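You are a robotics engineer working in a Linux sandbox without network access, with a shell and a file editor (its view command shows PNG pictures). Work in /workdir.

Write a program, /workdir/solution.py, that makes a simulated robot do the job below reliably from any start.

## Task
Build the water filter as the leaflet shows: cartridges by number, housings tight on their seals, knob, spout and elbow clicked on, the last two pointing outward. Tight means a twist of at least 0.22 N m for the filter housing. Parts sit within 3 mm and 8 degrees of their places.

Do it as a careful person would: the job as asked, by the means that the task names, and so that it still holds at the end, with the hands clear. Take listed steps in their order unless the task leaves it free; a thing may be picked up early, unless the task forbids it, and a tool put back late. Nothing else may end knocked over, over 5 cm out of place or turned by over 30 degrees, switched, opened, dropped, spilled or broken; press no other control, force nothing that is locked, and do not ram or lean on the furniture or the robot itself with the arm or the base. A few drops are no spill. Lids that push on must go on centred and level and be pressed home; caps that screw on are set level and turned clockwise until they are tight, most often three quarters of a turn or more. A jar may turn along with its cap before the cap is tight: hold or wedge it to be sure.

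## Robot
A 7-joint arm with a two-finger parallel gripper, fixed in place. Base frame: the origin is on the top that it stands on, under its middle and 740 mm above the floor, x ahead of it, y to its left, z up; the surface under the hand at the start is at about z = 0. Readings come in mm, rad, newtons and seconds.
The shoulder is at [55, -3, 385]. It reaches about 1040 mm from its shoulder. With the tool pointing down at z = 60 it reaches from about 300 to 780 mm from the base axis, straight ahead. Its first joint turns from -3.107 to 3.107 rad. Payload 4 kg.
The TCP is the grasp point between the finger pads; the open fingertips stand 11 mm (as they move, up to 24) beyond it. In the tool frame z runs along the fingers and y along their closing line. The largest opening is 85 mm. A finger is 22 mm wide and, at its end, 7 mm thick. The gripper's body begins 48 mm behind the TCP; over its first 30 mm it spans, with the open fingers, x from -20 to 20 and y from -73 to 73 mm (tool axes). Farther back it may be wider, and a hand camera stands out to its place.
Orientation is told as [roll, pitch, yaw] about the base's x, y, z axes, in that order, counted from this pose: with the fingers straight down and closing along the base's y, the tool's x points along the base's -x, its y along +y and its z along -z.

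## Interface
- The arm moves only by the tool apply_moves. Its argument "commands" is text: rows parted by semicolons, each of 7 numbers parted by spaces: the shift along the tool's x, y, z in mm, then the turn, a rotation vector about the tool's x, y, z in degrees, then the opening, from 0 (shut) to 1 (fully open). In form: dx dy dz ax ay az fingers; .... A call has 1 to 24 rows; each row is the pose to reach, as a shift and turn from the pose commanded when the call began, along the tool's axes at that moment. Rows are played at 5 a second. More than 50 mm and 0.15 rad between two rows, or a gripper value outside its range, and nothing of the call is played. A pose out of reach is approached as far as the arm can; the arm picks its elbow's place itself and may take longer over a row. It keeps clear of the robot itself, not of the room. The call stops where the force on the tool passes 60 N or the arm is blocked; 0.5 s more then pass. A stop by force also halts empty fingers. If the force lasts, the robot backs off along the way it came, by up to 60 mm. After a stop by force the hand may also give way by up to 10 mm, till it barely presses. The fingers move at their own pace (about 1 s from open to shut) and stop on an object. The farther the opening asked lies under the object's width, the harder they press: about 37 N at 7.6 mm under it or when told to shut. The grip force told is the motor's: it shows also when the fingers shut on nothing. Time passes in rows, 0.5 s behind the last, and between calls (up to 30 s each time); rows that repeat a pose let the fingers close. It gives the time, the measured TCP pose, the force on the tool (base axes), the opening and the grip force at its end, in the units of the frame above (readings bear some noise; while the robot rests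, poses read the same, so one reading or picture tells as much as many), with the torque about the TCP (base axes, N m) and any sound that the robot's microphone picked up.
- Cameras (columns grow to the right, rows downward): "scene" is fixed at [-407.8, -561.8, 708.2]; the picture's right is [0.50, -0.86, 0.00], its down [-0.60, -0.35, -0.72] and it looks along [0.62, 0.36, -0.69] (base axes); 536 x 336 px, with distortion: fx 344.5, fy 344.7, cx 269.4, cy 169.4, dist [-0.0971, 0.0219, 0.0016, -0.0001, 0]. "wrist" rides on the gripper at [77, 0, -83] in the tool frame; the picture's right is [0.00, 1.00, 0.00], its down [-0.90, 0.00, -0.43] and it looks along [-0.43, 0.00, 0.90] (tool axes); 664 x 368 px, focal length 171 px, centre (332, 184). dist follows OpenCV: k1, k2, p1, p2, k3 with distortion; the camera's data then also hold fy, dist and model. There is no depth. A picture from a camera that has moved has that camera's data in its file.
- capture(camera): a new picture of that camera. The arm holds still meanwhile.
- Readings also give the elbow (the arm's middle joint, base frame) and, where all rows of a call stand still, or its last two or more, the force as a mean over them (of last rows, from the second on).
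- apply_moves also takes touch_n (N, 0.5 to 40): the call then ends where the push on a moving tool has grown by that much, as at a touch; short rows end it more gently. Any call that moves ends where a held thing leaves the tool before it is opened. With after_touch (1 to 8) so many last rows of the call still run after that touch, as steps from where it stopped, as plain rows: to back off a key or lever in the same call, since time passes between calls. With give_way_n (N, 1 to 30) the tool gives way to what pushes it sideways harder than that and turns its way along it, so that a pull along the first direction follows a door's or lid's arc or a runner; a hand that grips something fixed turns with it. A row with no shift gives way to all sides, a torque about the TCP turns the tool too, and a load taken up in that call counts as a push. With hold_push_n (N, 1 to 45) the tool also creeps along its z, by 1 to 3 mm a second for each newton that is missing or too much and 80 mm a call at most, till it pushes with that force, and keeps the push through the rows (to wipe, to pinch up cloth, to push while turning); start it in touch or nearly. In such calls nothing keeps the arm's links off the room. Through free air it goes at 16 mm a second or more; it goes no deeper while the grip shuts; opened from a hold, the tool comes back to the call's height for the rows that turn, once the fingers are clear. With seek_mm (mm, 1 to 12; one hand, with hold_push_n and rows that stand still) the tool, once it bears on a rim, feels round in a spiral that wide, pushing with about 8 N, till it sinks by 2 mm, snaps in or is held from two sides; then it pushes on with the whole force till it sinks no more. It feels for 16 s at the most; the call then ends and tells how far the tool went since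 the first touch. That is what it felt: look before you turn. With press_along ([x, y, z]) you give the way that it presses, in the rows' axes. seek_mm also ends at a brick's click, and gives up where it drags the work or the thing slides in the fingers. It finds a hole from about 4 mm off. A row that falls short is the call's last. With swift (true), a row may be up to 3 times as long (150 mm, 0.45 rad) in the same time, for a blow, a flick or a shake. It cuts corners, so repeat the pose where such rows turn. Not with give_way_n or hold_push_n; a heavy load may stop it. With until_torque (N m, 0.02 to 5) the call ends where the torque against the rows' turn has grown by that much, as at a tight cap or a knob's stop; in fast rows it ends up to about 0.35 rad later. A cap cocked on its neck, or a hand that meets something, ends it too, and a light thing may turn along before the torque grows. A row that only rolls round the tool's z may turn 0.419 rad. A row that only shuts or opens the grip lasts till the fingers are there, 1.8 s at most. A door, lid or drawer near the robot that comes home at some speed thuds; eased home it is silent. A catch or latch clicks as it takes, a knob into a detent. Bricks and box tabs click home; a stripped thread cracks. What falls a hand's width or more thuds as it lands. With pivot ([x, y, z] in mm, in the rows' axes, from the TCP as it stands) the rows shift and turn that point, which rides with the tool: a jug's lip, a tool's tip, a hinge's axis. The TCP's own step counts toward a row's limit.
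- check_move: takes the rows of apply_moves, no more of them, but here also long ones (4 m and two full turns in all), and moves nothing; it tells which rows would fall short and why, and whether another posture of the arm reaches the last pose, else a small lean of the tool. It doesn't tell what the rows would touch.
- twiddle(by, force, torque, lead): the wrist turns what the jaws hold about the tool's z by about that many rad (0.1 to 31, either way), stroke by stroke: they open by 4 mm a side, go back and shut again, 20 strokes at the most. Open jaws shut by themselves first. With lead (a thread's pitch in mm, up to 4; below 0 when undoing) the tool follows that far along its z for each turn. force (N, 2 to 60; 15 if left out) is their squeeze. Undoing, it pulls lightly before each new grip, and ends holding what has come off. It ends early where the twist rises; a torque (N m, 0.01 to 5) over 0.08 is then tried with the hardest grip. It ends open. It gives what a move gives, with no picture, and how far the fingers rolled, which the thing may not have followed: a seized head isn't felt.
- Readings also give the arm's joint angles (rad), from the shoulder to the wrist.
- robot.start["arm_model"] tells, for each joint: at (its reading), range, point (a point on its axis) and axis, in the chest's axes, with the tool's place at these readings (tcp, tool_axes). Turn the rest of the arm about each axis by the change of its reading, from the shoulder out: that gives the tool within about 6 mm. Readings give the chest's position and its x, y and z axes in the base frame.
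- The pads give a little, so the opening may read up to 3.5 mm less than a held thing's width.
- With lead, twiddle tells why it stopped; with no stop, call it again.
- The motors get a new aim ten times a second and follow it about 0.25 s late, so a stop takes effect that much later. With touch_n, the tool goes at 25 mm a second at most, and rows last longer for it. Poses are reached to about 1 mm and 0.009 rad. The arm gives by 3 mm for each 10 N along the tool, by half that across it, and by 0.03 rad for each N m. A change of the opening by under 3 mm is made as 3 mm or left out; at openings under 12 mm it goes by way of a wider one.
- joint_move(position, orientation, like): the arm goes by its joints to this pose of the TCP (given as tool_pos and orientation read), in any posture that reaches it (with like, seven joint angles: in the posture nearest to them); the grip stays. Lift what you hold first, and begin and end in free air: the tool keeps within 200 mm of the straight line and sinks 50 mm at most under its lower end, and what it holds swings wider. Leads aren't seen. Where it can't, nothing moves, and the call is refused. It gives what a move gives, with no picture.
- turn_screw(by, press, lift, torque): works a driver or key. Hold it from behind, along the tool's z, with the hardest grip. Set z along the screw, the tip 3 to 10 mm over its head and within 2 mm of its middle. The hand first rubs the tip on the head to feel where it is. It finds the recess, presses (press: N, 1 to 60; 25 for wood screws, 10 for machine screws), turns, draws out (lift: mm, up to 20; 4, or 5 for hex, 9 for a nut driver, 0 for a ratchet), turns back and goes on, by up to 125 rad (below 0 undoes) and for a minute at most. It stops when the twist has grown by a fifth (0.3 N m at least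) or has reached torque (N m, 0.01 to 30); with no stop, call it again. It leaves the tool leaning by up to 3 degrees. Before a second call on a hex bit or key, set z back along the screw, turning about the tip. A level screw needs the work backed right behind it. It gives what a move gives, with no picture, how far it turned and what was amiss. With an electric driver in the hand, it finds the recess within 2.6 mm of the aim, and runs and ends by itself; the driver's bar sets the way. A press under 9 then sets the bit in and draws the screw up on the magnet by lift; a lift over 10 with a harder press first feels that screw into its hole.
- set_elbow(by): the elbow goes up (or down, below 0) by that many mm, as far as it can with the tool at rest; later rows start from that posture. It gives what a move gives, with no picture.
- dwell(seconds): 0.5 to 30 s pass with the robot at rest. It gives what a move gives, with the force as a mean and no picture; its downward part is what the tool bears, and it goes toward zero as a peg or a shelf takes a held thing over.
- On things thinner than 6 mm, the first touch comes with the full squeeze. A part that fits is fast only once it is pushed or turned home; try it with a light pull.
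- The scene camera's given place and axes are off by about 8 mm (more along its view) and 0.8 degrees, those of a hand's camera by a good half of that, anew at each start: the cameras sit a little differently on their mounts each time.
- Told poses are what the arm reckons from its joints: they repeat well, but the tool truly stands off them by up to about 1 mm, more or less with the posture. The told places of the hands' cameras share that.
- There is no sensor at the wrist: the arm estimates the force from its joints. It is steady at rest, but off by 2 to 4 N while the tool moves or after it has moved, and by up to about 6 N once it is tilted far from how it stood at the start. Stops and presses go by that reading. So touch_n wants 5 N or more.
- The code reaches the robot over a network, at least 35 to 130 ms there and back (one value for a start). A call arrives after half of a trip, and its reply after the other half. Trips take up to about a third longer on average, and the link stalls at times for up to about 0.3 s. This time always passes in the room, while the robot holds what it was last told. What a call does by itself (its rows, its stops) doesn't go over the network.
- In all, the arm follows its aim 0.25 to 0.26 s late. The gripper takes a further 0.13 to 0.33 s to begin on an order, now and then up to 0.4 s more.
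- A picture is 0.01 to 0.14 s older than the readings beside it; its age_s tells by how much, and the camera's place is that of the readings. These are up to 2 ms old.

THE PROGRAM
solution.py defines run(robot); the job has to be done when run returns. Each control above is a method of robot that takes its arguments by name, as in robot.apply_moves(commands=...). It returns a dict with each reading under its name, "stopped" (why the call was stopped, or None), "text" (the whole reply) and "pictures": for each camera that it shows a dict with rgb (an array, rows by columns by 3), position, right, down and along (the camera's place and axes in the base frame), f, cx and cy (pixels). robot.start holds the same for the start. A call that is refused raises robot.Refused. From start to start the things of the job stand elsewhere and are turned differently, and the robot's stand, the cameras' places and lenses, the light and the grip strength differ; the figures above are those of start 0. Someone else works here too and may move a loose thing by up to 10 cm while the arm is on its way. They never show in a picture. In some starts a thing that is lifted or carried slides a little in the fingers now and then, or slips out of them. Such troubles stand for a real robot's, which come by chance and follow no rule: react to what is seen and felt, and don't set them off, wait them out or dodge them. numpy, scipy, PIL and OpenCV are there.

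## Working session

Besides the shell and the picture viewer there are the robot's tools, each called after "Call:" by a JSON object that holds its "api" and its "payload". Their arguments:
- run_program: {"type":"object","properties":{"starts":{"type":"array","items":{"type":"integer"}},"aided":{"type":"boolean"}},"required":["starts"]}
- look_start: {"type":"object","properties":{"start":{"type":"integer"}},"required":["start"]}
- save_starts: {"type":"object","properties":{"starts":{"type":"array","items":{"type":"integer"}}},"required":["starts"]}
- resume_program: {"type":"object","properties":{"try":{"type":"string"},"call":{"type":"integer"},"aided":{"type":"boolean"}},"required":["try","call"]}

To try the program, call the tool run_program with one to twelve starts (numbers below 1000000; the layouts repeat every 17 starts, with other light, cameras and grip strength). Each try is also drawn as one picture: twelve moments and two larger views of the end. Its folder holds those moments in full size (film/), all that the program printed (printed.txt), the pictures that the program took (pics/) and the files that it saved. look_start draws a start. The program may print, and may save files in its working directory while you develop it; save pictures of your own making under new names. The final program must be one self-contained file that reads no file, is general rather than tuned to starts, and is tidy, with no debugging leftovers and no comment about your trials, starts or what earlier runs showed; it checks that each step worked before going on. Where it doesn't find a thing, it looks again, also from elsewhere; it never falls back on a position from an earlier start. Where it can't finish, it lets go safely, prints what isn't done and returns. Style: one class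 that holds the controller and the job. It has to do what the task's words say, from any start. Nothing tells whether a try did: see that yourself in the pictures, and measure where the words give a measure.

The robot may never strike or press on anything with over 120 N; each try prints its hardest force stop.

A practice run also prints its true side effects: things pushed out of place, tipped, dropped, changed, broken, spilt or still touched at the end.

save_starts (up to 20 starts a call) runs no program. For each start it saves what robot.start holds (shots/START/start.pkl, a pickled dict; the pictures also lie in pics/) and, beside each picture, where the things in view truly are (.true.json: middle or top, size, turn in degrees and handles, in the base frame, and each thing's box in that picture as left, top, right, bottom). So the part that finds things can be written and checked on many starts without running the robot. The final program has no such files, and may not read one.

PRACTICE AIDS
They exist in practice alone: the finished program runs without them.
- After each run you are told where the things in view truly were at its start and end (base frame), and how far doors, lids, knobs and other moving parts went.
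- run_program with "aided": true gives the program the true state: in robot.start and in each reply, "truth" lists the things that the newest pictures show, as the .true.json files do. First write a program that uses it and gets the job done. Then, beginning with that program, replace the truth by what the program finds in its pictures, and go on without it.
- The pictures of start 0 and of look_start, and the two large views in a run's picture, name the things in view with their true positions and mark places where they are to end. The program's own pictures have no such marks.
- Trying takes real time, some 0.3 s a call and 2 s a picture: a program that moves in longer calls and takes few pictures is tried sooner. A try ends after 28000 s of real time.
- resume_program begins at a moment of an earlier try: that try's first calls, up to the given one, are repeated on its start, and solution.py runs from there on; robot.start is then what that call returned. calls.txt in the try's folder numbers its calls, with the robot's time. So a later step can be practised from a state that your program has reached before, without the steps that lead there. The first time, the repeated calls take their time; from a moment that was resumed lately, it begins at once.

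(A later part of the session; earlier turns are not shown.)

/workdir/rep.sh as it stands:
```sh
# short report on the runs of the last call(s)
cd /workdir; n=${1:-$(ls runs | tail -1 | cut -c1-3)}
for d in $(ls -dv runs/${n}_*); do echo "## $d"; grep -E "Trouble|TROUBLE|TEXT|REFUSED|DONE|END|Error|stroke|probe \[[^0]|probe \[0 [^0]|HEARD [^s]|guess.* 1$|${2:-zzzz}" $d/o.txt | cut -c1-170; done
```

```bash
cd /workdir && ./rep.sh
```

```text
## runs/020_start0
 52 guess carbon 0.92 [256.3 -43.9 0] 1
181 stroke 1.56 0 [-0.18 0.54 0.08] [4.6 3.9 3.8]
185 stroke 1.57 0 [-0.14 -0.31 0.15] [2.1 2.6 1.9]
189 stroke 1.57 0 [-0.2 -0.06 0.04] [1.4 4.2 1.5]
193 stroke 1.57 0 [-0.09 0.02 -0.08] [1.3 4.8 2.2]
197 stroke 1.57 0 [0.04 0.39 -0.1] [5.2 1.2 0]
201 stroke 1.57 0 [0.11 0.87 -0.01] [1.2 2.9 4]
205 stroke 1.57 0 [-0.36 -0.1 -0.06] [0.4 3.7 1.3]
209 stroke 1.57 0 [0.09 0.34 -0.1] [-0.8 3.3 -1.5]
213 TEXT apply_moves stopped in row 5: the torque grew by the amount asked; the commanded pose is now the measured one
213 stroke 0.22 1 [0.95 -0.41 -0.72] [0.5 -1.4 2.7]
217 TEXT apply_moves stopped in row 2: the torque grew by the amount asked; the commanded pose is now the measured one
217 stroke 0.02 1 [-0.53 0.19 -0.81] [-2.1 -0.9 1.4]
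367 DONE sed 0 car 1 min 1 hou 1 hou 1 hou 1 kno 2 elb 1/y-1 spo 2/y0
END calls 367 cpu 40 time 835.8
## runs/020_start1
316 DONE sed 1 car 0 min 0 hou 1 hou 1 hou 1 kno 0 elb 1/y-1 spo 1/y0
END calls 316 cpu 37 time 741.2
## runs/020_start2
 51 guess spout 0.88 [-10.3 -155.7 0] 1
110 TEXT apply_moves stopped in row 2: the held thing left the tool; the commanded pose is now the measured one
Trouble: stopped in row 2: the held thing left the tool; the commanded pose is now the measured one
111 TROUBLE 0 [272.4 -267.5 74.9] [357 -258 45] tilt 0; [442 -249 45] tilt 0; [274 -268 45] tilt 0;
136 guess spout 0.95 [-10.1 -156.2 -0] 1
Trouble: no seal was found
137 TROUBLE 1 [699.8 -53.3 340] [357 -258 45] tilt 0; [442 -249 45] tilt 0; [274 -268 45] tilt 0;
163 guess spout 0.93 [-10.2 -156.1 -0] 1
Trouble: no seal was found
164 TROUBLE 2 [700.1 -53.6 339.4] [357 -258 45] tilt 0; [442 -249 45] tilt 0; [274 -268 45] tilt 0;
    raise RuntimeError(f'the {kind} could not be fitted')
RuntimeError: the seal could not be fitted
END calls 164 cpu 39 time 298.3
## runs/020_start3
 51 guess spout 0.95 [590.5 -476.3 0] 1
160 probe [1.5 0] 60.7
163 probe [-1.5 0] 61.1
166 probe [0 1.5] 61.1
169 probe [0 -1.5] 61
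172 probe [3 0] 61
175 probe [-3 0] 61.4
178 probe [4.5 0] 61.5
181 probe [-4.5 0] 61.5
188 probe [1.5 1.5] 61
191 probe [-1.5 1.5] 61.1
194 probe [1.5 -1.5] 61.2
197 probe [-1.5 -1.5] 61.1
Trouble: the mineral did not go onto its seat
199 TROUBLE 0 [557.2 -132.2 159.2] [557 -132 100] tilt 1;
284 TEXT apply_moves stopped in row 5: the held thing left the tool; the commanded pose is now the measured one
Trouble: the housing slipped out of the fingers
285 TROUBLE 0 [690.5 -280.4 148.6] [442 -8 104] tilt 0; [693 -289 60] tilt 5; [753 -210 58] tilt 0;
435 DONE sed 1 car 0 min 1 hou 1 hou 1 hou 1 kno 1 elb 0/y0 spo 1/y1
END calls 435 cpu 53 time 953.1
## runs/020_start4
Trouble: the seal does not lie round its neck
 74 TROUBLE 0 [352.1 -37.3 139.7] [464 78 19] tilt 0; [353 -37 45] tilt 0; [577 -63 19] tilt 0;
120 TEXT apply_moves stopped in row 3: the held thing left the tool; the commanded pose is now the measured one
Trouble: stopped in row 3: the held thing left the tool; the commanded pose is now the measured one
121 TROUBLE 1 [351.5 -37.7 94.8] [352 -37 50] tilt 0; [353 -38 45] tilt 0; [577 -63 19] tilt 0;
Trouble: the seal does not lie round its neck
168 TROUBLE 2 [352.5 -37.6 137.7] [352 -37 50] tilt 0; [353 -38 45] tilt 0; [352 -37 55] tilt 0;
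    raise RuntimeError(f'the {kind} could not be fitted')
RuntimeError: the seal could not be fitted
END calls 168 cpu 40 time 302.4
## runs/020_start7
Trouble: the seal does not lie round its neck
 95 TROUBLE 0 [275 261.8 137.9] [404 304 18] tilt 0; [295 344 45] tilt 0; [276 262 53] tilt 16;
Trouble: the seal does not lie round its neck
142 TROUBLE 1 [275.6 261 132.9] [275 261 50] tilt 0; [295 344 45] tilt 0; [275 261 45] tilt 0;
Trouble: no seal was found
169 TROUBLE 2 [169.8 493.7 340.7] [275 261 50] tilt 0; [295 344 45] tilt 0; [275 261 45] tilt 0;
    raise RuntimeError(f'the {kind} could not be fitted')
RuntimeError: the seal could not be fitted
END calls 169 cpu 40 time 285.9
## runs/020_start8
 53 guess carbon 0.8 [229.7 70.7 0] 1
Trouble: the fingers missed the knob
263 TROUBLE 0 [366 108.9 29.3] [292 115 13] tilt 0;
Trouble: the hand met something in its way
320 TROUBLE 0 [155.8 48.6 48.4] [143 37 19] tilt 11;
363 probe [1.5 0] 55.5
366 probe [-1.5 0] 43.6
395 DONE sed 1 car 0 min 1 hou 1 hou 1 hou 1 kno 1 elb 0/y5 spo 1/y-1
END calls 395 cpu 51 time 887.6
## runs/020_start10
111 TEXT apply_moves stopped in row 2: the held thing left the tool; the commanded pose is now the measured one
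Trouble: stopped in row 2: the held thing left the tool; the commanded pose is now the measured one
112 TROUBLE 0 [331.1 27 91] [478 120 45] tilt 0; [337 23 45] tilt 0; [407 72 45] tilt 0;
Trouble: no seal was found
139 TROUBLE 1 [484 314.7 339.9] [478 120 45] tilt 0; [337 23 45] tilt 0; [407 72 45] tilt 0;
Trouble: no seal was found
166 TROUBLE 2 [484 314.8 340.3] [478 120 45] tilt 0; [337 23 45] tilt 0; [407 72 45] tilt 0;
    raise RuntimeError(f'the {kind} could not be fitted')
RuntimeError: the seal could not be fitted
END calls 166 cpu 39 time 285.6
```

```bash
cd /workdir && wc -l src/*.py dev/*.py && cat src/f_job.py
```

```text
   76 src/a_geom.py
   94 src/b_model.py
   98 src/b_zarm.py
  217 src/c_see.py
  179 src/d_find.py
  266 src/e_plan.py
  432 src/f_job.py
   21 dev/e1.py
   29 dev/e2.py
   22 dev/e3.py
   32 dev/e4.py
   33 dev/e5.py
   19 dev/e6.py
   12 dev/e7.py
   53 dev/e8.py
   79 dev/lib0.py
   48 dev/wrap.py
   17 dev/x1.py
 1727 total
# ---------------------------------------------------------------------------- the job

ATTEMPTS = 6                            # at each step
TIGHT = 0.4                             # N m
SEAL_PINCH = 3.8                        # an opening that holds a seal's wall without squashing it
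PROBES = [(0, 0), (1.5, 0), (-1.5, 0), (0, 1.5), (0, -1.5), (3, 0), (-3, 0), (4.5, 0), (-4.5, 0), (0, 0),
          (1.5, 1.5), (-1.5, 1.5), (1.5, -1.5), (-1.5, -1.5)]


class FilterBuilder:
    """Holds the controller and the job. Any trouble is raised as a RuntimeError."""

    def __init__(self, robot):
        self.robot, self.reply = robot, robot.start
        self.aim, self.opening, self.sounds = self.hand, FULL_GAP, ''
        self.mount, self.gain = np.eye(4), None
        self.world = Record(base=None, leaflet=None, parts=[], clutter=None, field=None)
        self.load = None

    # ------------------------------------------------------------------------ moving

    @property
    def hand(self):
        pose = pose_of(self.reply['tool_pos'])
        pose[:3, :3] = Rotation.from_euler('xyz', self.reply['orientation']).as_matrix() * [-1, 1, -1]
        return pose

    def note(self, reply, aim=None):
        """Takes in the reply to a call that was to end at an aim; raises if the load is gone."""
        self.reply = reply
        arrived = aim is not None and not reply['stopped'] and 'out of reach' not in reply['text']
        self.aim = aim if arrived else self.hand
        self.sounds += str(reply.get('heard') or '')
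        if self.load:
            self.load.part.pose = self.hand @ self.load.in_hand
            if 'left the tool' in str(reply['stopped']) or reply['finger_gap'] < self.load.width / 2:
                kind, self.load = self.load.part.kind, None
                raise RuntimeError(f'the {kind} slipped out of the fingers')

    def rows(self, poses):
        steps = np.linalg.inv(self.aim) @ np.array(poses)
        turns = Rotation.from_matrix(steps[:, :3, :3]).as_rotvec(degrees=True)
        return '; '.join(' '.join(f'{value:.3f}' for value in (*step[:3, 3], *turn, self.opening / FULL_GAP))
                         for step, turn in zip(steps, turns))

    def play(self, poses, **stops):
        """Goes through the poses; tells whether one of the stops asked for ended that."""
        for first in range(0, len(poses), 24):
            batch = poses[first:first + 24]
            self.note(self.robot.apply_moves(commands=self.rows(batch), **stops), batch[-1])
            if self.reply['stopped']:
                if stops:
                    return True
                raise RuntimeError(self.reply['stopped'])
        return False

    def move(self, goal, stride=20, **stops):
        """Goes straight to a pose; after a touch the aim stays on that line."""
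        start = self.aim
        stopped = self.play(spaced(np.array([start, goal]), stride), **stops)
        if stopped and "row's line" in self.reply['stopped']:
            way = (goal - start)[:3, 3]
            self.aim = between(start, goal, (self.hand - start)[:3, 3] @ way / (way @ way + 1e-9))
        return stopped

    def rise(self, height):
        self.move(within_reach(raised(self.aim, height)))

    def lower(self, depth, touch=7, stride=3):
        """Goes down by a depth or until a touch; tells whether it touched."""
        return self.move(raised(self.aim, -depth), stride, touch_n=touch)

    def slide_in(self, goal):
        """Goes straight to a pose that should be free."""
        if self.move(goal, 5, touch_n=8) and length(self.hand[:3, 3] - goal[:3, 3]) > 3:
            raise RuntimeError('the hand met something in its way')

    def travel(self, goal):
        """Goes to a pose over everything in the way."""
        goal = within_reach(goal)
        if self.world.clutter is None:
            path = arch(self.aim, goal, max(self.aim[2, 3], goal[2, 3]))
        else:
            shape, part = hand_points(max(self.opening, self.reply['finger_gap'])), None
            if self.load:
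                part = self.load.part
                shape = np.vstack([shape, carried(self.load.in_hand, skin(RODS[part.kind], 10)[0])])
            path = route(ground_of(self.world, part), self.aim, goal, shape)
        self.play(spaced(path, 30 if self.load else 45) + [goal])
        if length(self.hand[:3, 3] - goal[:3, 3]) > 12:
            raise RuntimeError('the arm did not get where it should')
        self.aim = between(self.aim, self.hand, 0.25)
        if abs((self.reply['elbow'] - SHOULDER) @ unit(np.cross(wrist_of(goal), (0, 0, 1)))) > 130:
            self.note({**self.robot.set_elbow(by=150), 'stopped': None}, self.aim)

    def set_fingers(self, opening):
        self.opening = opening
        self.play([self.aim] * 2)

    # ------------------------------------------------------------------------ looking

    def look(self):
        picture = self.robot.capture(camera='wrist')['pictures']['wrist']
        view = mounted(make_view(picture, self.reply['finger_gap']), self.mount)
        if self.gain is not None:
            view.maps = colour_maps(view.image, self.gain)
        return view

    def look_from(self, poses):
        views = []
        for pose in poses:
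            self.travel(pose)
            views.append(self.look())
        return views

    def find_base(self):
        """Sweeps the table for the filter's base, and calibrates the camera on it."""
        views, base = [], None
        self.travel(raised(self.aim, HIGH - self.aim[2, 3]))
        for radius, heading, bearings in ((390, 0, (-105, 70)), (400, 2.3, (60, -120)), (600, 0, (-95, 60))):
            views += self.look_from(from_polar((bearing, radius, HIGH, heading, 0, 0))
                                    for bearing in np.radians(np.linspace(*bearings, 6)))
            self.gain = colour_gain([view.image for view in views])
            for view in views:
                view.maps = colour_maps(view.image, self.gain)
            base = search_base(views)
            if base is not None:
                poses = calibration_poses(base)
                close = self.look_from([raised(poses[0], HIGH - poses[0][2, 3]), *poses,
                                        raised(poses[-1], HIGH - poses[-1][2, 3])])
                mount, base, support = calibrate(nearest_views(views, base[:3, 3], 3) + close, base)
                if support > 0.7:
                    self.mount, self.world.base = mount, base
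                    return [mounted(view, mount) for view in views + close]
        raise RuntimeError("the filter's base was not found")

    def survey(self, views):
        """Looks over the whole work place, and finds every part that is not yet fitted."""
        world = self.world
        spots = [(x, y, 0) for y, way in ((-150, 1), (130, -1)) for x in (-420, -260, -90, 90, 240, 370)[::way]]
        poses = sorted((overlook(spot, HIGH) for spot in carried(world.base, spots)),
                       key=lambda pose: to_polar(pose)[0])
        views = views + self.look_from(poses)
        leaflet = search_leaflet(views, world.base)
        world.leaflet = world.leaflet if leaflet is None else leaflet
        world.parts = [part for part in world.parts if part.seat is not None]
        for kind in RODS:
            count = sum(step[0] == kind for step in STEPS) - sum(part.kind == kind for part in world.parts)
            if count:
                find_parts(views, world, kind, count, [standing(0, 0, REST_TOP * (kind == 'seal'))])
        world.clutter = find_clutter(views, world)
        if world.field is None:
            world.field = cv2.convexHull(np.float32([part.pose[:2, 3] for part in world.parts]))

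    def locate(self, plan):
        """Comes to a part from above, and measures on the way where exactly it is."""
        part, views = plan.part, []
        self.opening = plan.grip.gap
        for clearance in (65, 12):
            entry = part.pose @ plan.take @ pose_of((0, 0, -RUN_IN))
            tips = carried(entry, hand_points(self.opening))[:, 2].min()
            pose = raised(entry, max(0, top_of(part) + clearance - tips))
            if views:
                self.move(within_reach(pose))
            else:
                self.travel(pose)
            views.append(masked(self.look(), self.world, part))
            part.pose, support = fit(views, part.kind, part.pose,
                                     (6, 6, 0, 0, 0, 0.2 * (part.kind in POINTING)))
            DBG('locate', part.kind, support, ERR(part, standing(0, 0, 0, yaw_of(pose))), CASE('locate', self, part))
            if support < 0.35:
                raise RuntimeError(f'the {part.kind} is not where it was')

    def measure_base(self, views, seat, spread=4):
        """Finds the base anew around a seat; tells whether the views show it near where it was."""
        world = self.world
        base, support = fit([masked(view, world) for view in views], 'base', world.base,
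                            (spread, spread, 0, 0, 0, spread / 200), (8, 4, 2, 1.5), world.base @ seat)
        DBG('base', support, local(world.base, (base @ seat)[:3, 3])[:2] - seat[:2, 3])
        if support > 0.4:
            move_base(world, base)
        return support > 0.4

    def inspect_base(self):
        """Measures the base from above both of its ends."""
        ends = carried(self.world.base, [(-130, 0, 0), (130, 0, 0)])
        ends = sorted(ends, key=lambda end: length(end - self.hand[:3, 3]))
        if not self.measure_base(self.look_from(overlook(end, 230) for end in ends), np.eye(4)):
            raise RuntimeError('the base is not where it was')

    def measure_load(self, view):
        """Finds whether the load has slid in the fingers."""
        load, part = self.load, self.load.part
        frame = standing(*carried(self.hand, (0, 0, load.depth)), yaw_of(self.hand))
        spread = (1, 0, 0.3, 0.1, 0.1, 0) if part.kind == 'seal' else (0, 0.2, 4, 0, 0, 0)
        pose, support = fit([unmasked(view)], part.kind, part.pose, spread, (8, 4, 2, 1.5), frame)
        DBG('load', part.kind, support, SIX(np.linalg.inv(frame) @ pose @ np.linalg.inv(part.pose) @ frame)[:5], ERR(part, frame), CASE('load', self, part))
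        if support > 0.45 and 2 < length(pose[:3, 3] - part.pose[:3, 3]) < 15:
            part.pose, load.in_hand = pose, np.linalg.inv(self.hand) @ pose

    # ------------------------------------------------------------------------ carrying

    def take(self, plan):
        """Grips a part that has just been located, and lifts it."""
        part, grip = plan.part, plan.grip
        pose = part.pose @ plan.take
        self.move(pose @ pose_of((0, 0, -RUN_IN)))
        if part.kind == 'seal':
            self.move(pose @ pose_of((0, 0, -8)))
            self.lower(12, stride=2)
            if abs(self.hand[2, 3] - pose[2, 3]) > 2.5:
                raise RuntimeError('the fingers did not get down beside the seal')
            pose[2, 3] = self.hand[2, 3]
        else:
            self.slide_in(pose)
        self.set_fingers(SEAL_PINCH if part.kind == 'seal' else 0)
        if not -1 - grip.width / 20 < self.reply['finger_gap'] - grip.width < 3:
            raise RuntimeError(f'the fingers missed the {part.kind}')
        in_hand = pose_of(local(self.hand, pose[:3, 3]) * (1, 0, 1)) @ np.linalg.inv(plan.hold)
        self.load = Record(part=part, in_hand=in_hand, width=grip.width, depth=grip.depth, gap=grip.gap)
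        self.move(self.aim @ pose_of((0, 0, -RUN_IN)), 12)

    def release(self, gap=None):
        load, self.load = self.load, None
        self.set_fingers(gap or load.gap)

    def holding(self, pose):
        """The hand's pose that brings the load to a pose."""
        return pose @ np.linalg.inv(self.load.in_hand)

    def set_down(self, spot):
        part = self.load.part
        self.travel(self.holding(raised(spot, 20)))
        self.lower(26, 6, 2)
        self.release()
        part.pose = spot
        self.rise(40)

    def fetch(self, kind, seat):
        """Takes up a part in a grasp that suits its seat; gives the seat as the part will arrive."""
        for _ in range(3):
            goal = raised(self.world.base @ seat, (NECK_TOP - DECK) * (kind == 'seal'))
            plans = [plan_carry(self.world, part, goal) for part in self.world.parts
                     if part.kind == kind and part.seat is None]
            if not plans:
                raise RuntimeError(f'no {kind} was found')
            plan = min(plans, key=lambda plan: plan.cost)
            DBG('plan', kind, plan.cost, plan.grip.point, to_polar(plan.part.pose @ plan.take), plan.spot is None)
            if plan.cost > TOO_DEAR:
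                raise RuntimeError(f'the hand cannot get at the {kind}')
            self.locate(plan)
            self.take(plan)
            if plan.spot is None:
                return seat @ plan.turn
            self.set_down(plan.spot)
        raise RuntimeError(f'no grasp suits the {kind}')

    def line_up(self, seat, height, go):
        """Brings the load to a height over its seat, by what the camera shows of both."""
        go(self.holding(raised(self.world.base @ seat, height)))
        view = self.look()
        self.measure_load(view)
        if not self.measure_base([view], seat, 2):
            raise RuntimeError('the base is not where it was')
        self.move(self.holding(raised(self.world.base @ seat, height)))

    def insert(self, seat, rim):
        """Lowers the load onto its seat, feeling about for as long as it lands on a rim instead."""
        part, goal = self.load.part, self.world.base @ seat
        drop = (rim - seat[2, 3]) / 3
        for probe in PROBES:
            aside = pose_of(carried(standing(0, 0, 0, yaw_of(self.hand)), (*probe, 0))) @ goal
            self.move(self.holding(raised(aside, part.pose[2, 3] - goal[2, 3])))
            self.lower(part.pose[2, 3] - goal[2, 3] + 3, 6, 2.5)
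            DBG('probe', probe, part.pose[2, 3])
            if part.pose[2, 3] > rim - drop and probe == (0, 0):
                self.measure_load(self.look())
            if part.pose[2, 3] < rim - drop:
                return
            rim = max(rim, part.pose[2, 3])
            self.rise(rim + 8 - part.pose[2, 3])
        raise RuntimeError(f'the {part.kind} did not go onto its seat')

    def reach_onto(self, pose, clearance):
        """Brings the empty hand to a clearance over a pose."""
        self.travel(raised(pose, clearance + 15))
        self.move(raised(pose, clearance))

    def press_top(self, part, force):
        """Presses on a part's top with shut fingertips; tells how much too high it stands."""
        pose = press_pose(self.world, part, self.hand)
        self.opening = 0
        self.reach_onto(pose, 14)
        self.lower(20 + force / 1.5, force, 2)
        DBG('press', self.hand[2, 3] - pose[2, 3], self.sounds)
        excess = self.hand[2, 3] - pose[2, 3]
        self.rise(20)
        return excess

    # ------------------------------------------------------------------------ fitting

    def fit_seal(self, part, seat):
        """Drops the seal over its neck, and pushes it down with a finger on either side."""
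        self.line_up(seat, 45, self.travel)
        self.lower(45 - (NECK_TOP - DECK) - 0.5)
        self.release(15)
        self.rise(15)
        part.pose = self.world.base @ seat
        self.set_fingers(48.5)
        pose = straddle_pose(self.world, part, self.hand, self.opening)
        self.move(raised(pose, 28))
        self.lower(36, 10)
        excess = self.hand[2, 3] - pose[2, 3]
        self.rise(60)
        DBG('seated', excess, self.look() and ERR(part))
        if abs(excess) > 2.2:
            raise RuntimeError('the seal does not lie round its neck')

    def fit_cartridge(self, part, seat):
        self.line_up(seat, 45, self.travel)
        self.insert(seat, NECK_TOP)
        self.release()
        self.rise(50)

    def fit_housing(self, part, seat):
        """Sets the housing over its cartridge and screws it tight."""
        self.line_up(seat, 115, self.travel)
        self.line_up(seat, 30, self.slide_in)
        self.insert(seat, NECK_TOP)
        self.release()
        part.pose = self.world.base @ seat
        self.rise(35)
        pose = turning_pose(self.world, part, self.hand)
        self.reach_onto(pose, 35)
        self.slide_in(raised(pose, 6))
        if not (self.twiddle() if tilt_of(pose) > PI - 0.01 else self.turn_leaning(part.pose)):
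            raise RuntimeError('the housing did not get tight')
        self.rise(35)
        part.seat = seat
        self.inspect_base()
        if self.press_top(part, 6) > 2:
            raise RuntimeError('the housing did not screw down')

    def twiddle(self):
        """Turns what is between the upright fingers clockwise; tells whether it got tight."""
        self.note(self.robot.twiddle(by=22, force=15, torque=TIGHT, lead=THREAD_PITCH))
        DBG('twiddle', self.reply['fingers rolled'], str(self.reply['stopped'])[-25:])
        self.opening = self.reply['finger_gap']
        return 'torque asked for' in str(self.reply['stopped'])

    def turn_leaning(self, axis):
        """Does the same by strokes about an upright axis, where the hand has to lean."""
        def stroke(angle, lead):
            return [axis @ standing(0, 0, lead * a / (2 * PI), a) @ np.linalg.inv(axis) @ self.aim
                    for a in np.linspace(0, angle, int(abs(angle) / 0.08) + 2)[1:]]

        gap, stops = self.opening, 0
        for _ in range(18):
            self.set_fingers(0)
            heading = yaw_of(self.hand)
            stopped = self.play(stroke(-STROKE, THREAD_PITCH), until_torque=TIGHT)
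            turned = wrap(heading - yaw_of(self.hand))
            DBG('stroke', turned, stopped, self.reply['moment'], self.reply['force'])
            self.set_fingers(gap)
            stops = stops + 1 if stopped and (turned < 0.3 or not stops) else 0
            if stops == 2:
                return True
            self.play(stroke(turned, 0))
        return False

    def fit_cap(self, part, seat):
        """Stands the knob or the elbow on its post, and presses it till it clicks."""
        self.line_up(seat, 32, self.travel)
        self.sounds = ''
        self.insert(seat, POST_TOP)
        self.release()
        part.pose = self.world.base @ seat
        self.rise(40)
        self.set_fingers(0)
        for force in (25, 35):
            if self.press_top(part, force) < 2.5 and self.sounds:
                return
        raise RuntimeError(f'the {part.kind} did not click on')

    def fit_spout(self, part, seat):
        self.line_up(seat, 32, self.travel)
        self.sounds = ''
        self.insert(seat, POST_TOP)
        for force in (22, 30):
            if not self.sounds:
                self.lower(25, force, 2)
                DBG('press', part.pose[2, 3], self.sounds)
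        self.release()
        self.rise(55)
        if not self.sounds:
            raise RuntimeError('the spout did not click on')

    def recover(self):
        """Gets the hand free and empty after a trouble."""
        self.rise(45)
        if self.load:
            self.set_down(resting_place(self.world, self.load))
        self.opening = FULL_GAP

    def do_step(self, kind, seat):
        fitters = dict(seal=self.fit_seal, housing=self.fit_housing, knob=self.fit_cap,
                       elbow=self.fit_cap, spout=self.fit_spout)
        for attempt in range(ATTEMPTS):
            try:
                if attempt:
                    self.recover()
                    self.survey([])
                arrival = self.fetch(kind, seat)
                part = self.load.part
                fitters.get(kind, self.fit_cartridge)(part, arrival)
                part.pose, part.seat = self.world.base @ arrival, arrival
                return
            except (RuntimeError, self.robot.Refused) as trouble:
                print(f'Trouble: {trouble}')
                DBG('TROUBLE', attempt, self.hand[:3, 3], self.look() and WHERE(kind))
        raise RuntimeError(f'the {kind} could not be fitted')

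    def build(self):
        self.survey(self.find_base())
        for kind, seat in STEPS:
            self.do_step(kind, seat)
        self.travel(raised(self.aim, HIGH - self.aim[2, 3]))
        DBG('DONE', self.look_from([overlook(self.world.base[:3, 3], HIGH)]) and FINAL())


def run(robot):
    FilterBuilder(robot).build()
```

```bash
cd /workdir && cat src/a_geom.py src/b_model.py src/b_zarm.py dev/wrap.py; cat rep.sh mk.sh out.sh
```

```text
"""Builds the water filter with a 7-joint arm, a parallel gripper and the wrist camera.

Lengths are in mm and angles in rad. A pose is a 4 x 4 matrix in the robot's base frame.
"""
from functools import cache
from types import SimpleNamespace as Record

import cv2
import numpy as np
from scipy import ndimage
from scipy.optimize import least_squares
from scipy.spatial.transform import Rotation, Slerp

PI = np.pi

# ---------------------------------------------------------------------------- geometry


def wrap(angle):
    return (angle + PI) % (2 * PI) - PI


def length(vectors):
    return np.linalg.norm(vectors, axis=-1)


def unit(vectors):
    return vectors / (length(vectors)[..., None] + 1e-12)


def pose_of(shift=(0, 0, 0), turn=(0, 0, 0)):
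    pose = np.eye(4)
    pose[:3, :3] = Rotation.from_rotvec(turn).as_matrix()
    pose[:3, 3] = shift
    return pose


def standing(x, y, z=0.0, yaw=0.0):
    return pose_of((x, y, z), (0, 0, yaw))


def between(start, goal, share):
    step = np.linalg.inv(start) @ goal
    return start @ pose_of(share * step[:3, 3], share * Rotation.from_matrix(step[:3, :3]).as_rotvec())


def yaw_of(pose):
    return np.arctan2(pose[..., 1, 0], pose[..., 0, 0])


def tilt_of(pose):
    return np.arccos(np.clip(pose[..., 2, 2], -1, 1))


def carried(pose, points):
    """Points given in the axes of a pose, in the axes around it."""
    return np.asarray(points, float) @ pose[:3, :3].T + pose[:3, 3]


def local(pose, points):
    """Points in the axes of a pose."""
    return (np.asarray(points, float) - pose[:3, 3]) @ pose[:3, :3]


def circle(radius, z=0.0, count=16):
    angles = np.arange(count) * 2 * PI / count
    return np.stack([radius * np.cos(angles), radius * np.sin(angles), np.full(count, z)], 1)


def lattice(xs, ys, zs):
    return np.stack(np.meshgrid(xs, ys, zs, indexing='ij'), -1).astype(float)


def ramp(values, zero, one):
    return np.clip((values - zero) / (one - zero), 0, 1)


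# ---------------------------------------------------------------------------- the kit

BASE_SIZE = np.array([340.0, 110.0, 42.0])
BASE_ROUNDING = 2.0
SOCKETS = [(-85, 8), (0, 8), (85, 8)]
KNOB_POST, ELBOW_POST, SPOUT_POST = (146, -27.3), (-145.5, 8), (146, 26)
DECK, POST_TOP, NECK_TOP, SPIGOT_TOP, REST_TOP = 42.0, 56.0, 60.0, 68.0, 16.0
LEAFLET_WIDTH, LEAFLET_HEIGHT, LEAFLET_SLOPE = 420.0, 266.0, 2.0
THREAD_PITCH = 3.0

# The leaflet's steps in their order: each part with its seat in the axes of the filter's base.
STEPS = ([('seal', standing(*socket, DECK)) for socket in SOCKETS]
         + [(kind, standing(*socket, DECK))
            for kind, socket in zip(('sediment', 'carbon', 'mineral'), SOCKETS)]
         + [('housing', standing(*socket, DECK + 5)) for socket in SOCKETS]
         + [('knob', standing(*KNOB_POST, DECK)), ('elbow', standing(*ELBOW_POST, DECK, PI)),
            ('spout', standing(*SPOUT_POST, DECK))])


def rod(colour, start, end, radius, bore=0.0):
    """A cylinder; a lone number is a height on the z axis. Glass and mirrors have no colour."""
    start, end = (np.array((0, 0, p) if np.isscalar(p) else p, float) for p in (start, end))
    axis = unit(end - start)
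    side = unit(np.cross(axis, [0, 1, 0]))
    return Record(colour=colour, start=start, end=end, radius=radius, bore=bore, axis=axis,
                  sides=np.array([side, np.cross(axis, side)]), length=length(end - start))


def cartridge_rods(colour):
    return [rod(colour, 0, 38, 17), rod(None, 38, 62, 17), rod(colour, 62, 100, 17)]


def spout_rods():
    bend = [(26 - 26 * np.cos(a), 0, 102 + 26 * np.sin(a)) for a in np.linspace(0, PI, 7)]
    return ([rod(None, 0, 29, 16.5), rod('grey', 29, 30, 16.5), rod(None, 30, 102, 4),
             rod(None, bend[-1], (52, 0, 90), 4)]
            + [rod('grey', a, b, 3.5) for a, b in zip(bend, bend[1:])])


RODS = dict(
    housing=[rod('blue', 0, 13, 27.7), rod(None, 13, 97, 25), rod('blue', 97, 113, 26.6),
             rod('blue', 113, 115, 25)],
    mineral=cartridge_rods('green'),
    carbon=cartridge_rods('black'),
    sediment=cartridge_rods('white'),
    seal=[rod('red', 0, 5, 27.3, bore=23)],
    knob=[rod('blue', 0, 24, 14), rod('blue', 24, 26, 12)],
    elbow=[rod('white', 0, 34, 13), rod('white', 34, 36, 11),
           rod('white', (10, 0, 26), (26, 0, 26), 8), rod('blue', (26, 0, 26), (30, 0, 26), 6.5)],
    spout=spout_rods())
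NECKS = [rod(None, (*socket, DECK), (*socket, NECK_TOP), 22) for socket in SOCKETS]


def skin(rods, step):
    """Points about a step apart all over the rods, and the colour at each."""
    points, colours = [], []
    for piece in rods:
        rings = [(piece.radius, t) for t in np.linspace(0, piece.length, int(piece.length / step) + 2)]
        rings += [(r, t) for r in np.arange(piece.bore, piece.radius, step) for t in (0, piece.length)]
        for radius, t in rings:
            ring = circle(radius, count=int(2 * PI * radius / step) + 3)[:, :2] @ piece.sides
            points.append(piece.start + t * piece.axis + ring)
            colours += [piece.colour] * len(ring)
    return np.vstack(points), np.array(colours, object)


def distance_to_rods(rods, points):
    """How far points lie outside the rods; below 0 inside."""
    nearest = np.inf
    for piece in rods:
        offset = points - (piece.start + piece.end) / 2
        over = np.stack([abs(offset @ piece.axis) - piece.length / 2,
                         length(offset @ piece.sides.T) - piece.radius], -1)
        nearest = np.minimum(nearest, length(np.maximum(over, 0)) + np.minimum(over.max(-1), 0))
    return nearest


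def distance_to_box(low, high, points):
    over = np.maximum(np.subtract(low, points), points - high)
    return length(np.maximum(over, 0)) + np.minimum(over.max(-1), 0)


POINTING = ('elbow', 'spout')           # their x axes must end pointing outward
HEIGHTS = {kind: skin(rods, 5)[0][:, 2].max() for kind, rods in RODS.items()}


def middle_of(kind, pose):
    return carried(pose, (0, 0, HEIGHTS[kind] / 2))

def top_of(part):
    return carried(part.pose, skin(RODS[part.kind], 6)[0])[:, 2].max()



# ---------------------------------------------------------------------------- the arm

SHOULDER = np.array([60.0, 0.0, 385.0])
UPPER_ARM, FOREARM, WRIST_TO_TCP = 420.8, 314.3, 309.5
NEAREST, FARTHEST = 249.0, 724.0        # of the wrist from the shoulder
MOST_ROLL = 2.7                         # of the camera's side away from straight outward
PLATE = ((-90, -130, 60), (122, 218, 100))
MAST = (-50, 160)
CAMERA = pose_of((76.9, 0, -83.4), (0, -0.4449, 0)) @ standing(0, 0, 0, PI / 2)
FULL_GAP = 85.0
HIGH = 340.0                            # a height of the TCP that clears all on the table


def hand_pose(position, heading, lean=0.0, roll=0.0):
    """The camera stands out toward the heading, and a lean above 0 tips the wrist that way."""
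    pose = pose_of(position)
    pose[:3, :3] = Rotation.from_euler('ZYX', (heading, lean, roll)).as_matrix() * [1, -1, -1]
    return pose


def raised(pose, height):
    return pose_of((0, 0, height)) @ pose


def wrist_of(poses):
    """The wrist's place from the shoulder."""
    return poses[..., :3, 3] - WRIST_TO_TCP * poses[..., :3, 2] - SHOULDER


def to_polar(pose):
    """The wrist's bearing and radius, the TCP's height, heading less bearing, lean and roll."""
    x, y, _ = wrist_of(pose)
    heading, lean, roll = Rotation.from_matrix(pose[:3, :3] * [1, -1, -1]).as_euler('ZYX')
    bearing = np.arctan2(y, x)
    return np.array([bearing, np.hypot(x, y), pose[2, 3], wrap(heading - bearing), lean, roll])


def from_polar(polar):
    """The reverse of to_polar, with the radius brought within reach."""
    bearing, radius, height, heading, lean, roll = polar
    pose = hand_pose((0, 0, height), bearing + heading, lean, roll)
    wrist = wrist_of(pose)
    limits = np.sqrt(np.maximum(np.array([NEAREST - 3, FARTHEST + 4]) ** 2 - wrist[2] ** 2, 0))
    pose[:2, 3] = np.clip(radius, *limits) * np.array([np.cos(bearing), np.sin(bearing)]) - wrist[:2]
    return pose


def within_reach(pose):
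    return from_polar(to_polar(pose))


def in_reach(poses):
    """Whether the arm can take each pose and rise a little way straight up from it."""
    wrist = wrist_of(poses)
    radius, bearing = length(wrist[:, :2]), np.arctan2(wrist[:, 1], wrist[:, 0])
    good = abs(wrap(yaw_of(poses) - bearing)) < MOST_ROLL
    for rise in (0, 30, 60):
        span = np.hypot(radius, wrist[:, 2] + rise)
        bend = np.arccos(np.clip((FOREARM ** 2 + span ** 2 - UPPER_ARM ** 2) / (2 * FOREARM * span), -1, 1))
        slope = np.arctan2(wrist[:, 2] + rise, radius) - bend
        forearm = np.stack([np.cos(slope) * np.cos(bearing), np.cos(slope) * np.sin(bearing),
                            np.sin(slope)], 1)
        good &= (span > NEAREST) & (span < FARTHEST) & ((forearm * poses[:, :3, 2]).sum(1) > -0.3)
    return good


def fingertip(gap):
    """How far the fingertips stand beyond the TCP at this opening."""
    return np.interp(gap, (7, 20, 34, 52, 70, 85), (24.7, 24.5, 23.5, 21.1, 16.6, 11.4))


def hand_boxes(gap):
    """The hand as boxes (low corner, high corner) in its own axes; the pads come first."""
    tip, half = fingertip(gap), gap / 2
    finger = [((-11, half, tip - 38), (11, half + 7, tip)),
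              ((-9, half + 7, tip - 38), (9, half + 12, tip - 10)),
              ((-18, half + 2, tip - 48), (18, half + 20, tip - 36)),
              ((-19, half + 2, tip - 66), (19, half + 31, tip - 48))]
    boxes = [np.sort(np.array(box) * [1, side, 1], 0) for box in finger for side in (-1, 1)]
    return boxes + [np.array(box, float) for box in (
        ((-20, -max(58, half + 31), -100), (20, max(58, half + 31), tip - 66)),
        ((-40, -40, -170), (40, 40, -85)),
        ((40, -24, -120), (109, 24, -72)),
        ((-46, -46, -180), (76, 46, -145)),
        ((-48, -55, -340), (48, 55, -180)))]


@cache
def hand_points(gap):
    """Points on the hand's skin."""
    points = []
    for low, high in hand_boxes(gap):
        step = 8 if high[2] > -60 else 14 if high[2] > -100 else 26
        block = lattice(*[np.linspace(a, b, int((b - a) / step) + 2) for a, b in zip(low, high)])
        points.append(block[distance_to_box(low, high, block) > -0.01])
    return np.vstack(points)

# ---- dev wrapper
import sys, pickle, traceback, time
TRUTH=[[]]; LOG=[]
def FMT(x):
    if isinstance(x,str): return x
    x=np.asarray(x,float)
    return '%.3g'%round(float(x),2) if x.ndim==0 else '['+' '.join('%.4g'%round(v,2 if abs(v)<10 else 1) for v in x.ravel())+']'
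def DBG(*a): print('%3d'%len(LOG),*[FMT(x) for x in a])
def SIX(T): return np.r_[T[:3,3],Rotation.from_matrix(T[:3,:3]).as_rotvec(degrees=True)].round(1)
NAME={'filter housing':'housing','mineral cartridge':'mineral','sediment cartridge':'sediment','carbon cartridge':'carbon','housing seal':'seal','flow knob':'knob','inlet elbow':'elbow','gooseneck spout':'spout'}
def ERR(part,frame=None):
    T=[t for t in TRUTH[0] if NAME.get(t['name'])==part.kind]
    if not T: return ''
    c=carried(part.pose,(dict(elbow=8.5,spout=19.5).get(part.kind,0),0,HEIGHTS[part.kind]/2)); t=min(T,key=lambda t:length(t['centre']-c)); d=t['centre']-c
    if frame is not None: d=d@frame[:3,:3]
    return 'true '+FMT(d.round(1))+' tilt %s'%t.get('tilt')+(' yaw %.0f'%np.degrees(wrap(np.radians(t['yaw'])+PI*(part.kind=='elbow')-yaw_of(part.pose))) if part.kind in POINTING else '')
CASES=[]
def CASE(tag,job,part):
    CASES.append(dict(tag=tag,i=len(LOG),kind=part.kind,pose=part.pose,mount=job.mount,gain=job.gain,gap=job.reply['finger_gap'],hand=job.hand,base=job.world.base)); return ''
def WHERE(kind): return ' '.join('%s tilt %s;'%(FMT(t['centre']),t['tilt']) for t in TRUTH[0] if NAME.get(t['name'])==kind)
def FINAL():
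    b=[t for t in TRUTH[0] if 'base' in t['name']][0]; B=standing(*b['centre'][:2],0,np.radians(b['yaw'])); out=[]
    for k,seat in STEPS[3:]:
        c=carried(B@seat,(dict(elbow=8.5,spout=19.5).get(k,0),0,HEIGHTS[k]/2)); T=[t for t in TRUTH[0] if NAME.get(t['name'])==k]
        if not T: out.append(k[:3]+' ?'); continue
        t=min(T,key=lambda t:length(t['centre']-c)); out.append('%s %.0f'%(k[:3],length(t['centre']-c))+('/t%d'%t['tilt'] if t['tilt'] else '')+('/y%.0f'%np.degrees(wrap(np.radians(t['yaw']-b['yaw']))) if k in POINTING else ''))
    return ' '.join(out)
class Proxy:
    def __init__(s,r): s.r=r; s.start=r.start; s.Refused=r.Refused
    def __getattr__(s,n):
        def f(**k):
            try: r=getattr(s.r,n)(**k)
            except s.Refused as e: LOG.append((n,k,str(e))); DBG('REFUSED',n,str(e)); raise
            LOG.append((n,k,{**r,'pictures':{c:{**p,'rgb':cv2.imencode('.png',p['rgb'])[1]} for c,p in (r.get('pictures') or {}).items()}}))
            if n=='capture': TRUTH[0]=r.get('truth') or []
            if r.get('heard'): DBG('HEARD',str(r['heard']))
            if 'out of reach' in r['text'] or r.get('stopped') and 'as much as was asked' not in r['stopped'] and n not in('twiddle','set_elbow'): n=='set_elbow' or DBG('TEXT',n,str(r['stopped'] or [l for l in r['text'].split('\n') if 'out of reach' in l])[:110])
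            return r
        return f
_run=run
def run(robot):
    if 'replay' not in type(robot).__dict__: sys.stdout=open('o.txt','w',buffering=1)
    t0=time.process_time()
    try: _run(Proxy(robot))
    except Exception: print(traceback.format_exc()[-700:])
    print('END calls',len(LOG),'cpu %.0f'%(time.process_time()-t0),'time',[l[2]['time_s'] for l in LOG if 'time_s' in l[2]][-1])
    if 'replay' not in type(robot).__dict__: pickle.dump(({k:v for k,v in robot.start.items() if k!='pictures'}|dict(cases=CASES),LOG),open('log.pkl','wb'))
ATTEMPTS=3
# short report on the runs of the last call(s)
cd /workdir; n=${1:-$(ls runs | tail -1 | cut -c1-3)}
for d in $(ls -dv runs/${n}_*); do echo "## $d"; grep -E "Trouble|TROUBLE|TEXT|REFUSED|DONE|END|Error|stroke|probe \[[^0]|probe \[0 [^0]|HEARD [^s]|guess.* 1$|${2:-zzzz}" $d/o.txt | cut -c1-170; done
cd /workdir; cat src/*.py dev/wrap.py $1 > solution.py; python -c "import solution"
d=$(ls -d runs/* | tail -1); echo $d $(date +%H:%M); cat $d/o.txt | cut -c1-${1:-260}
```

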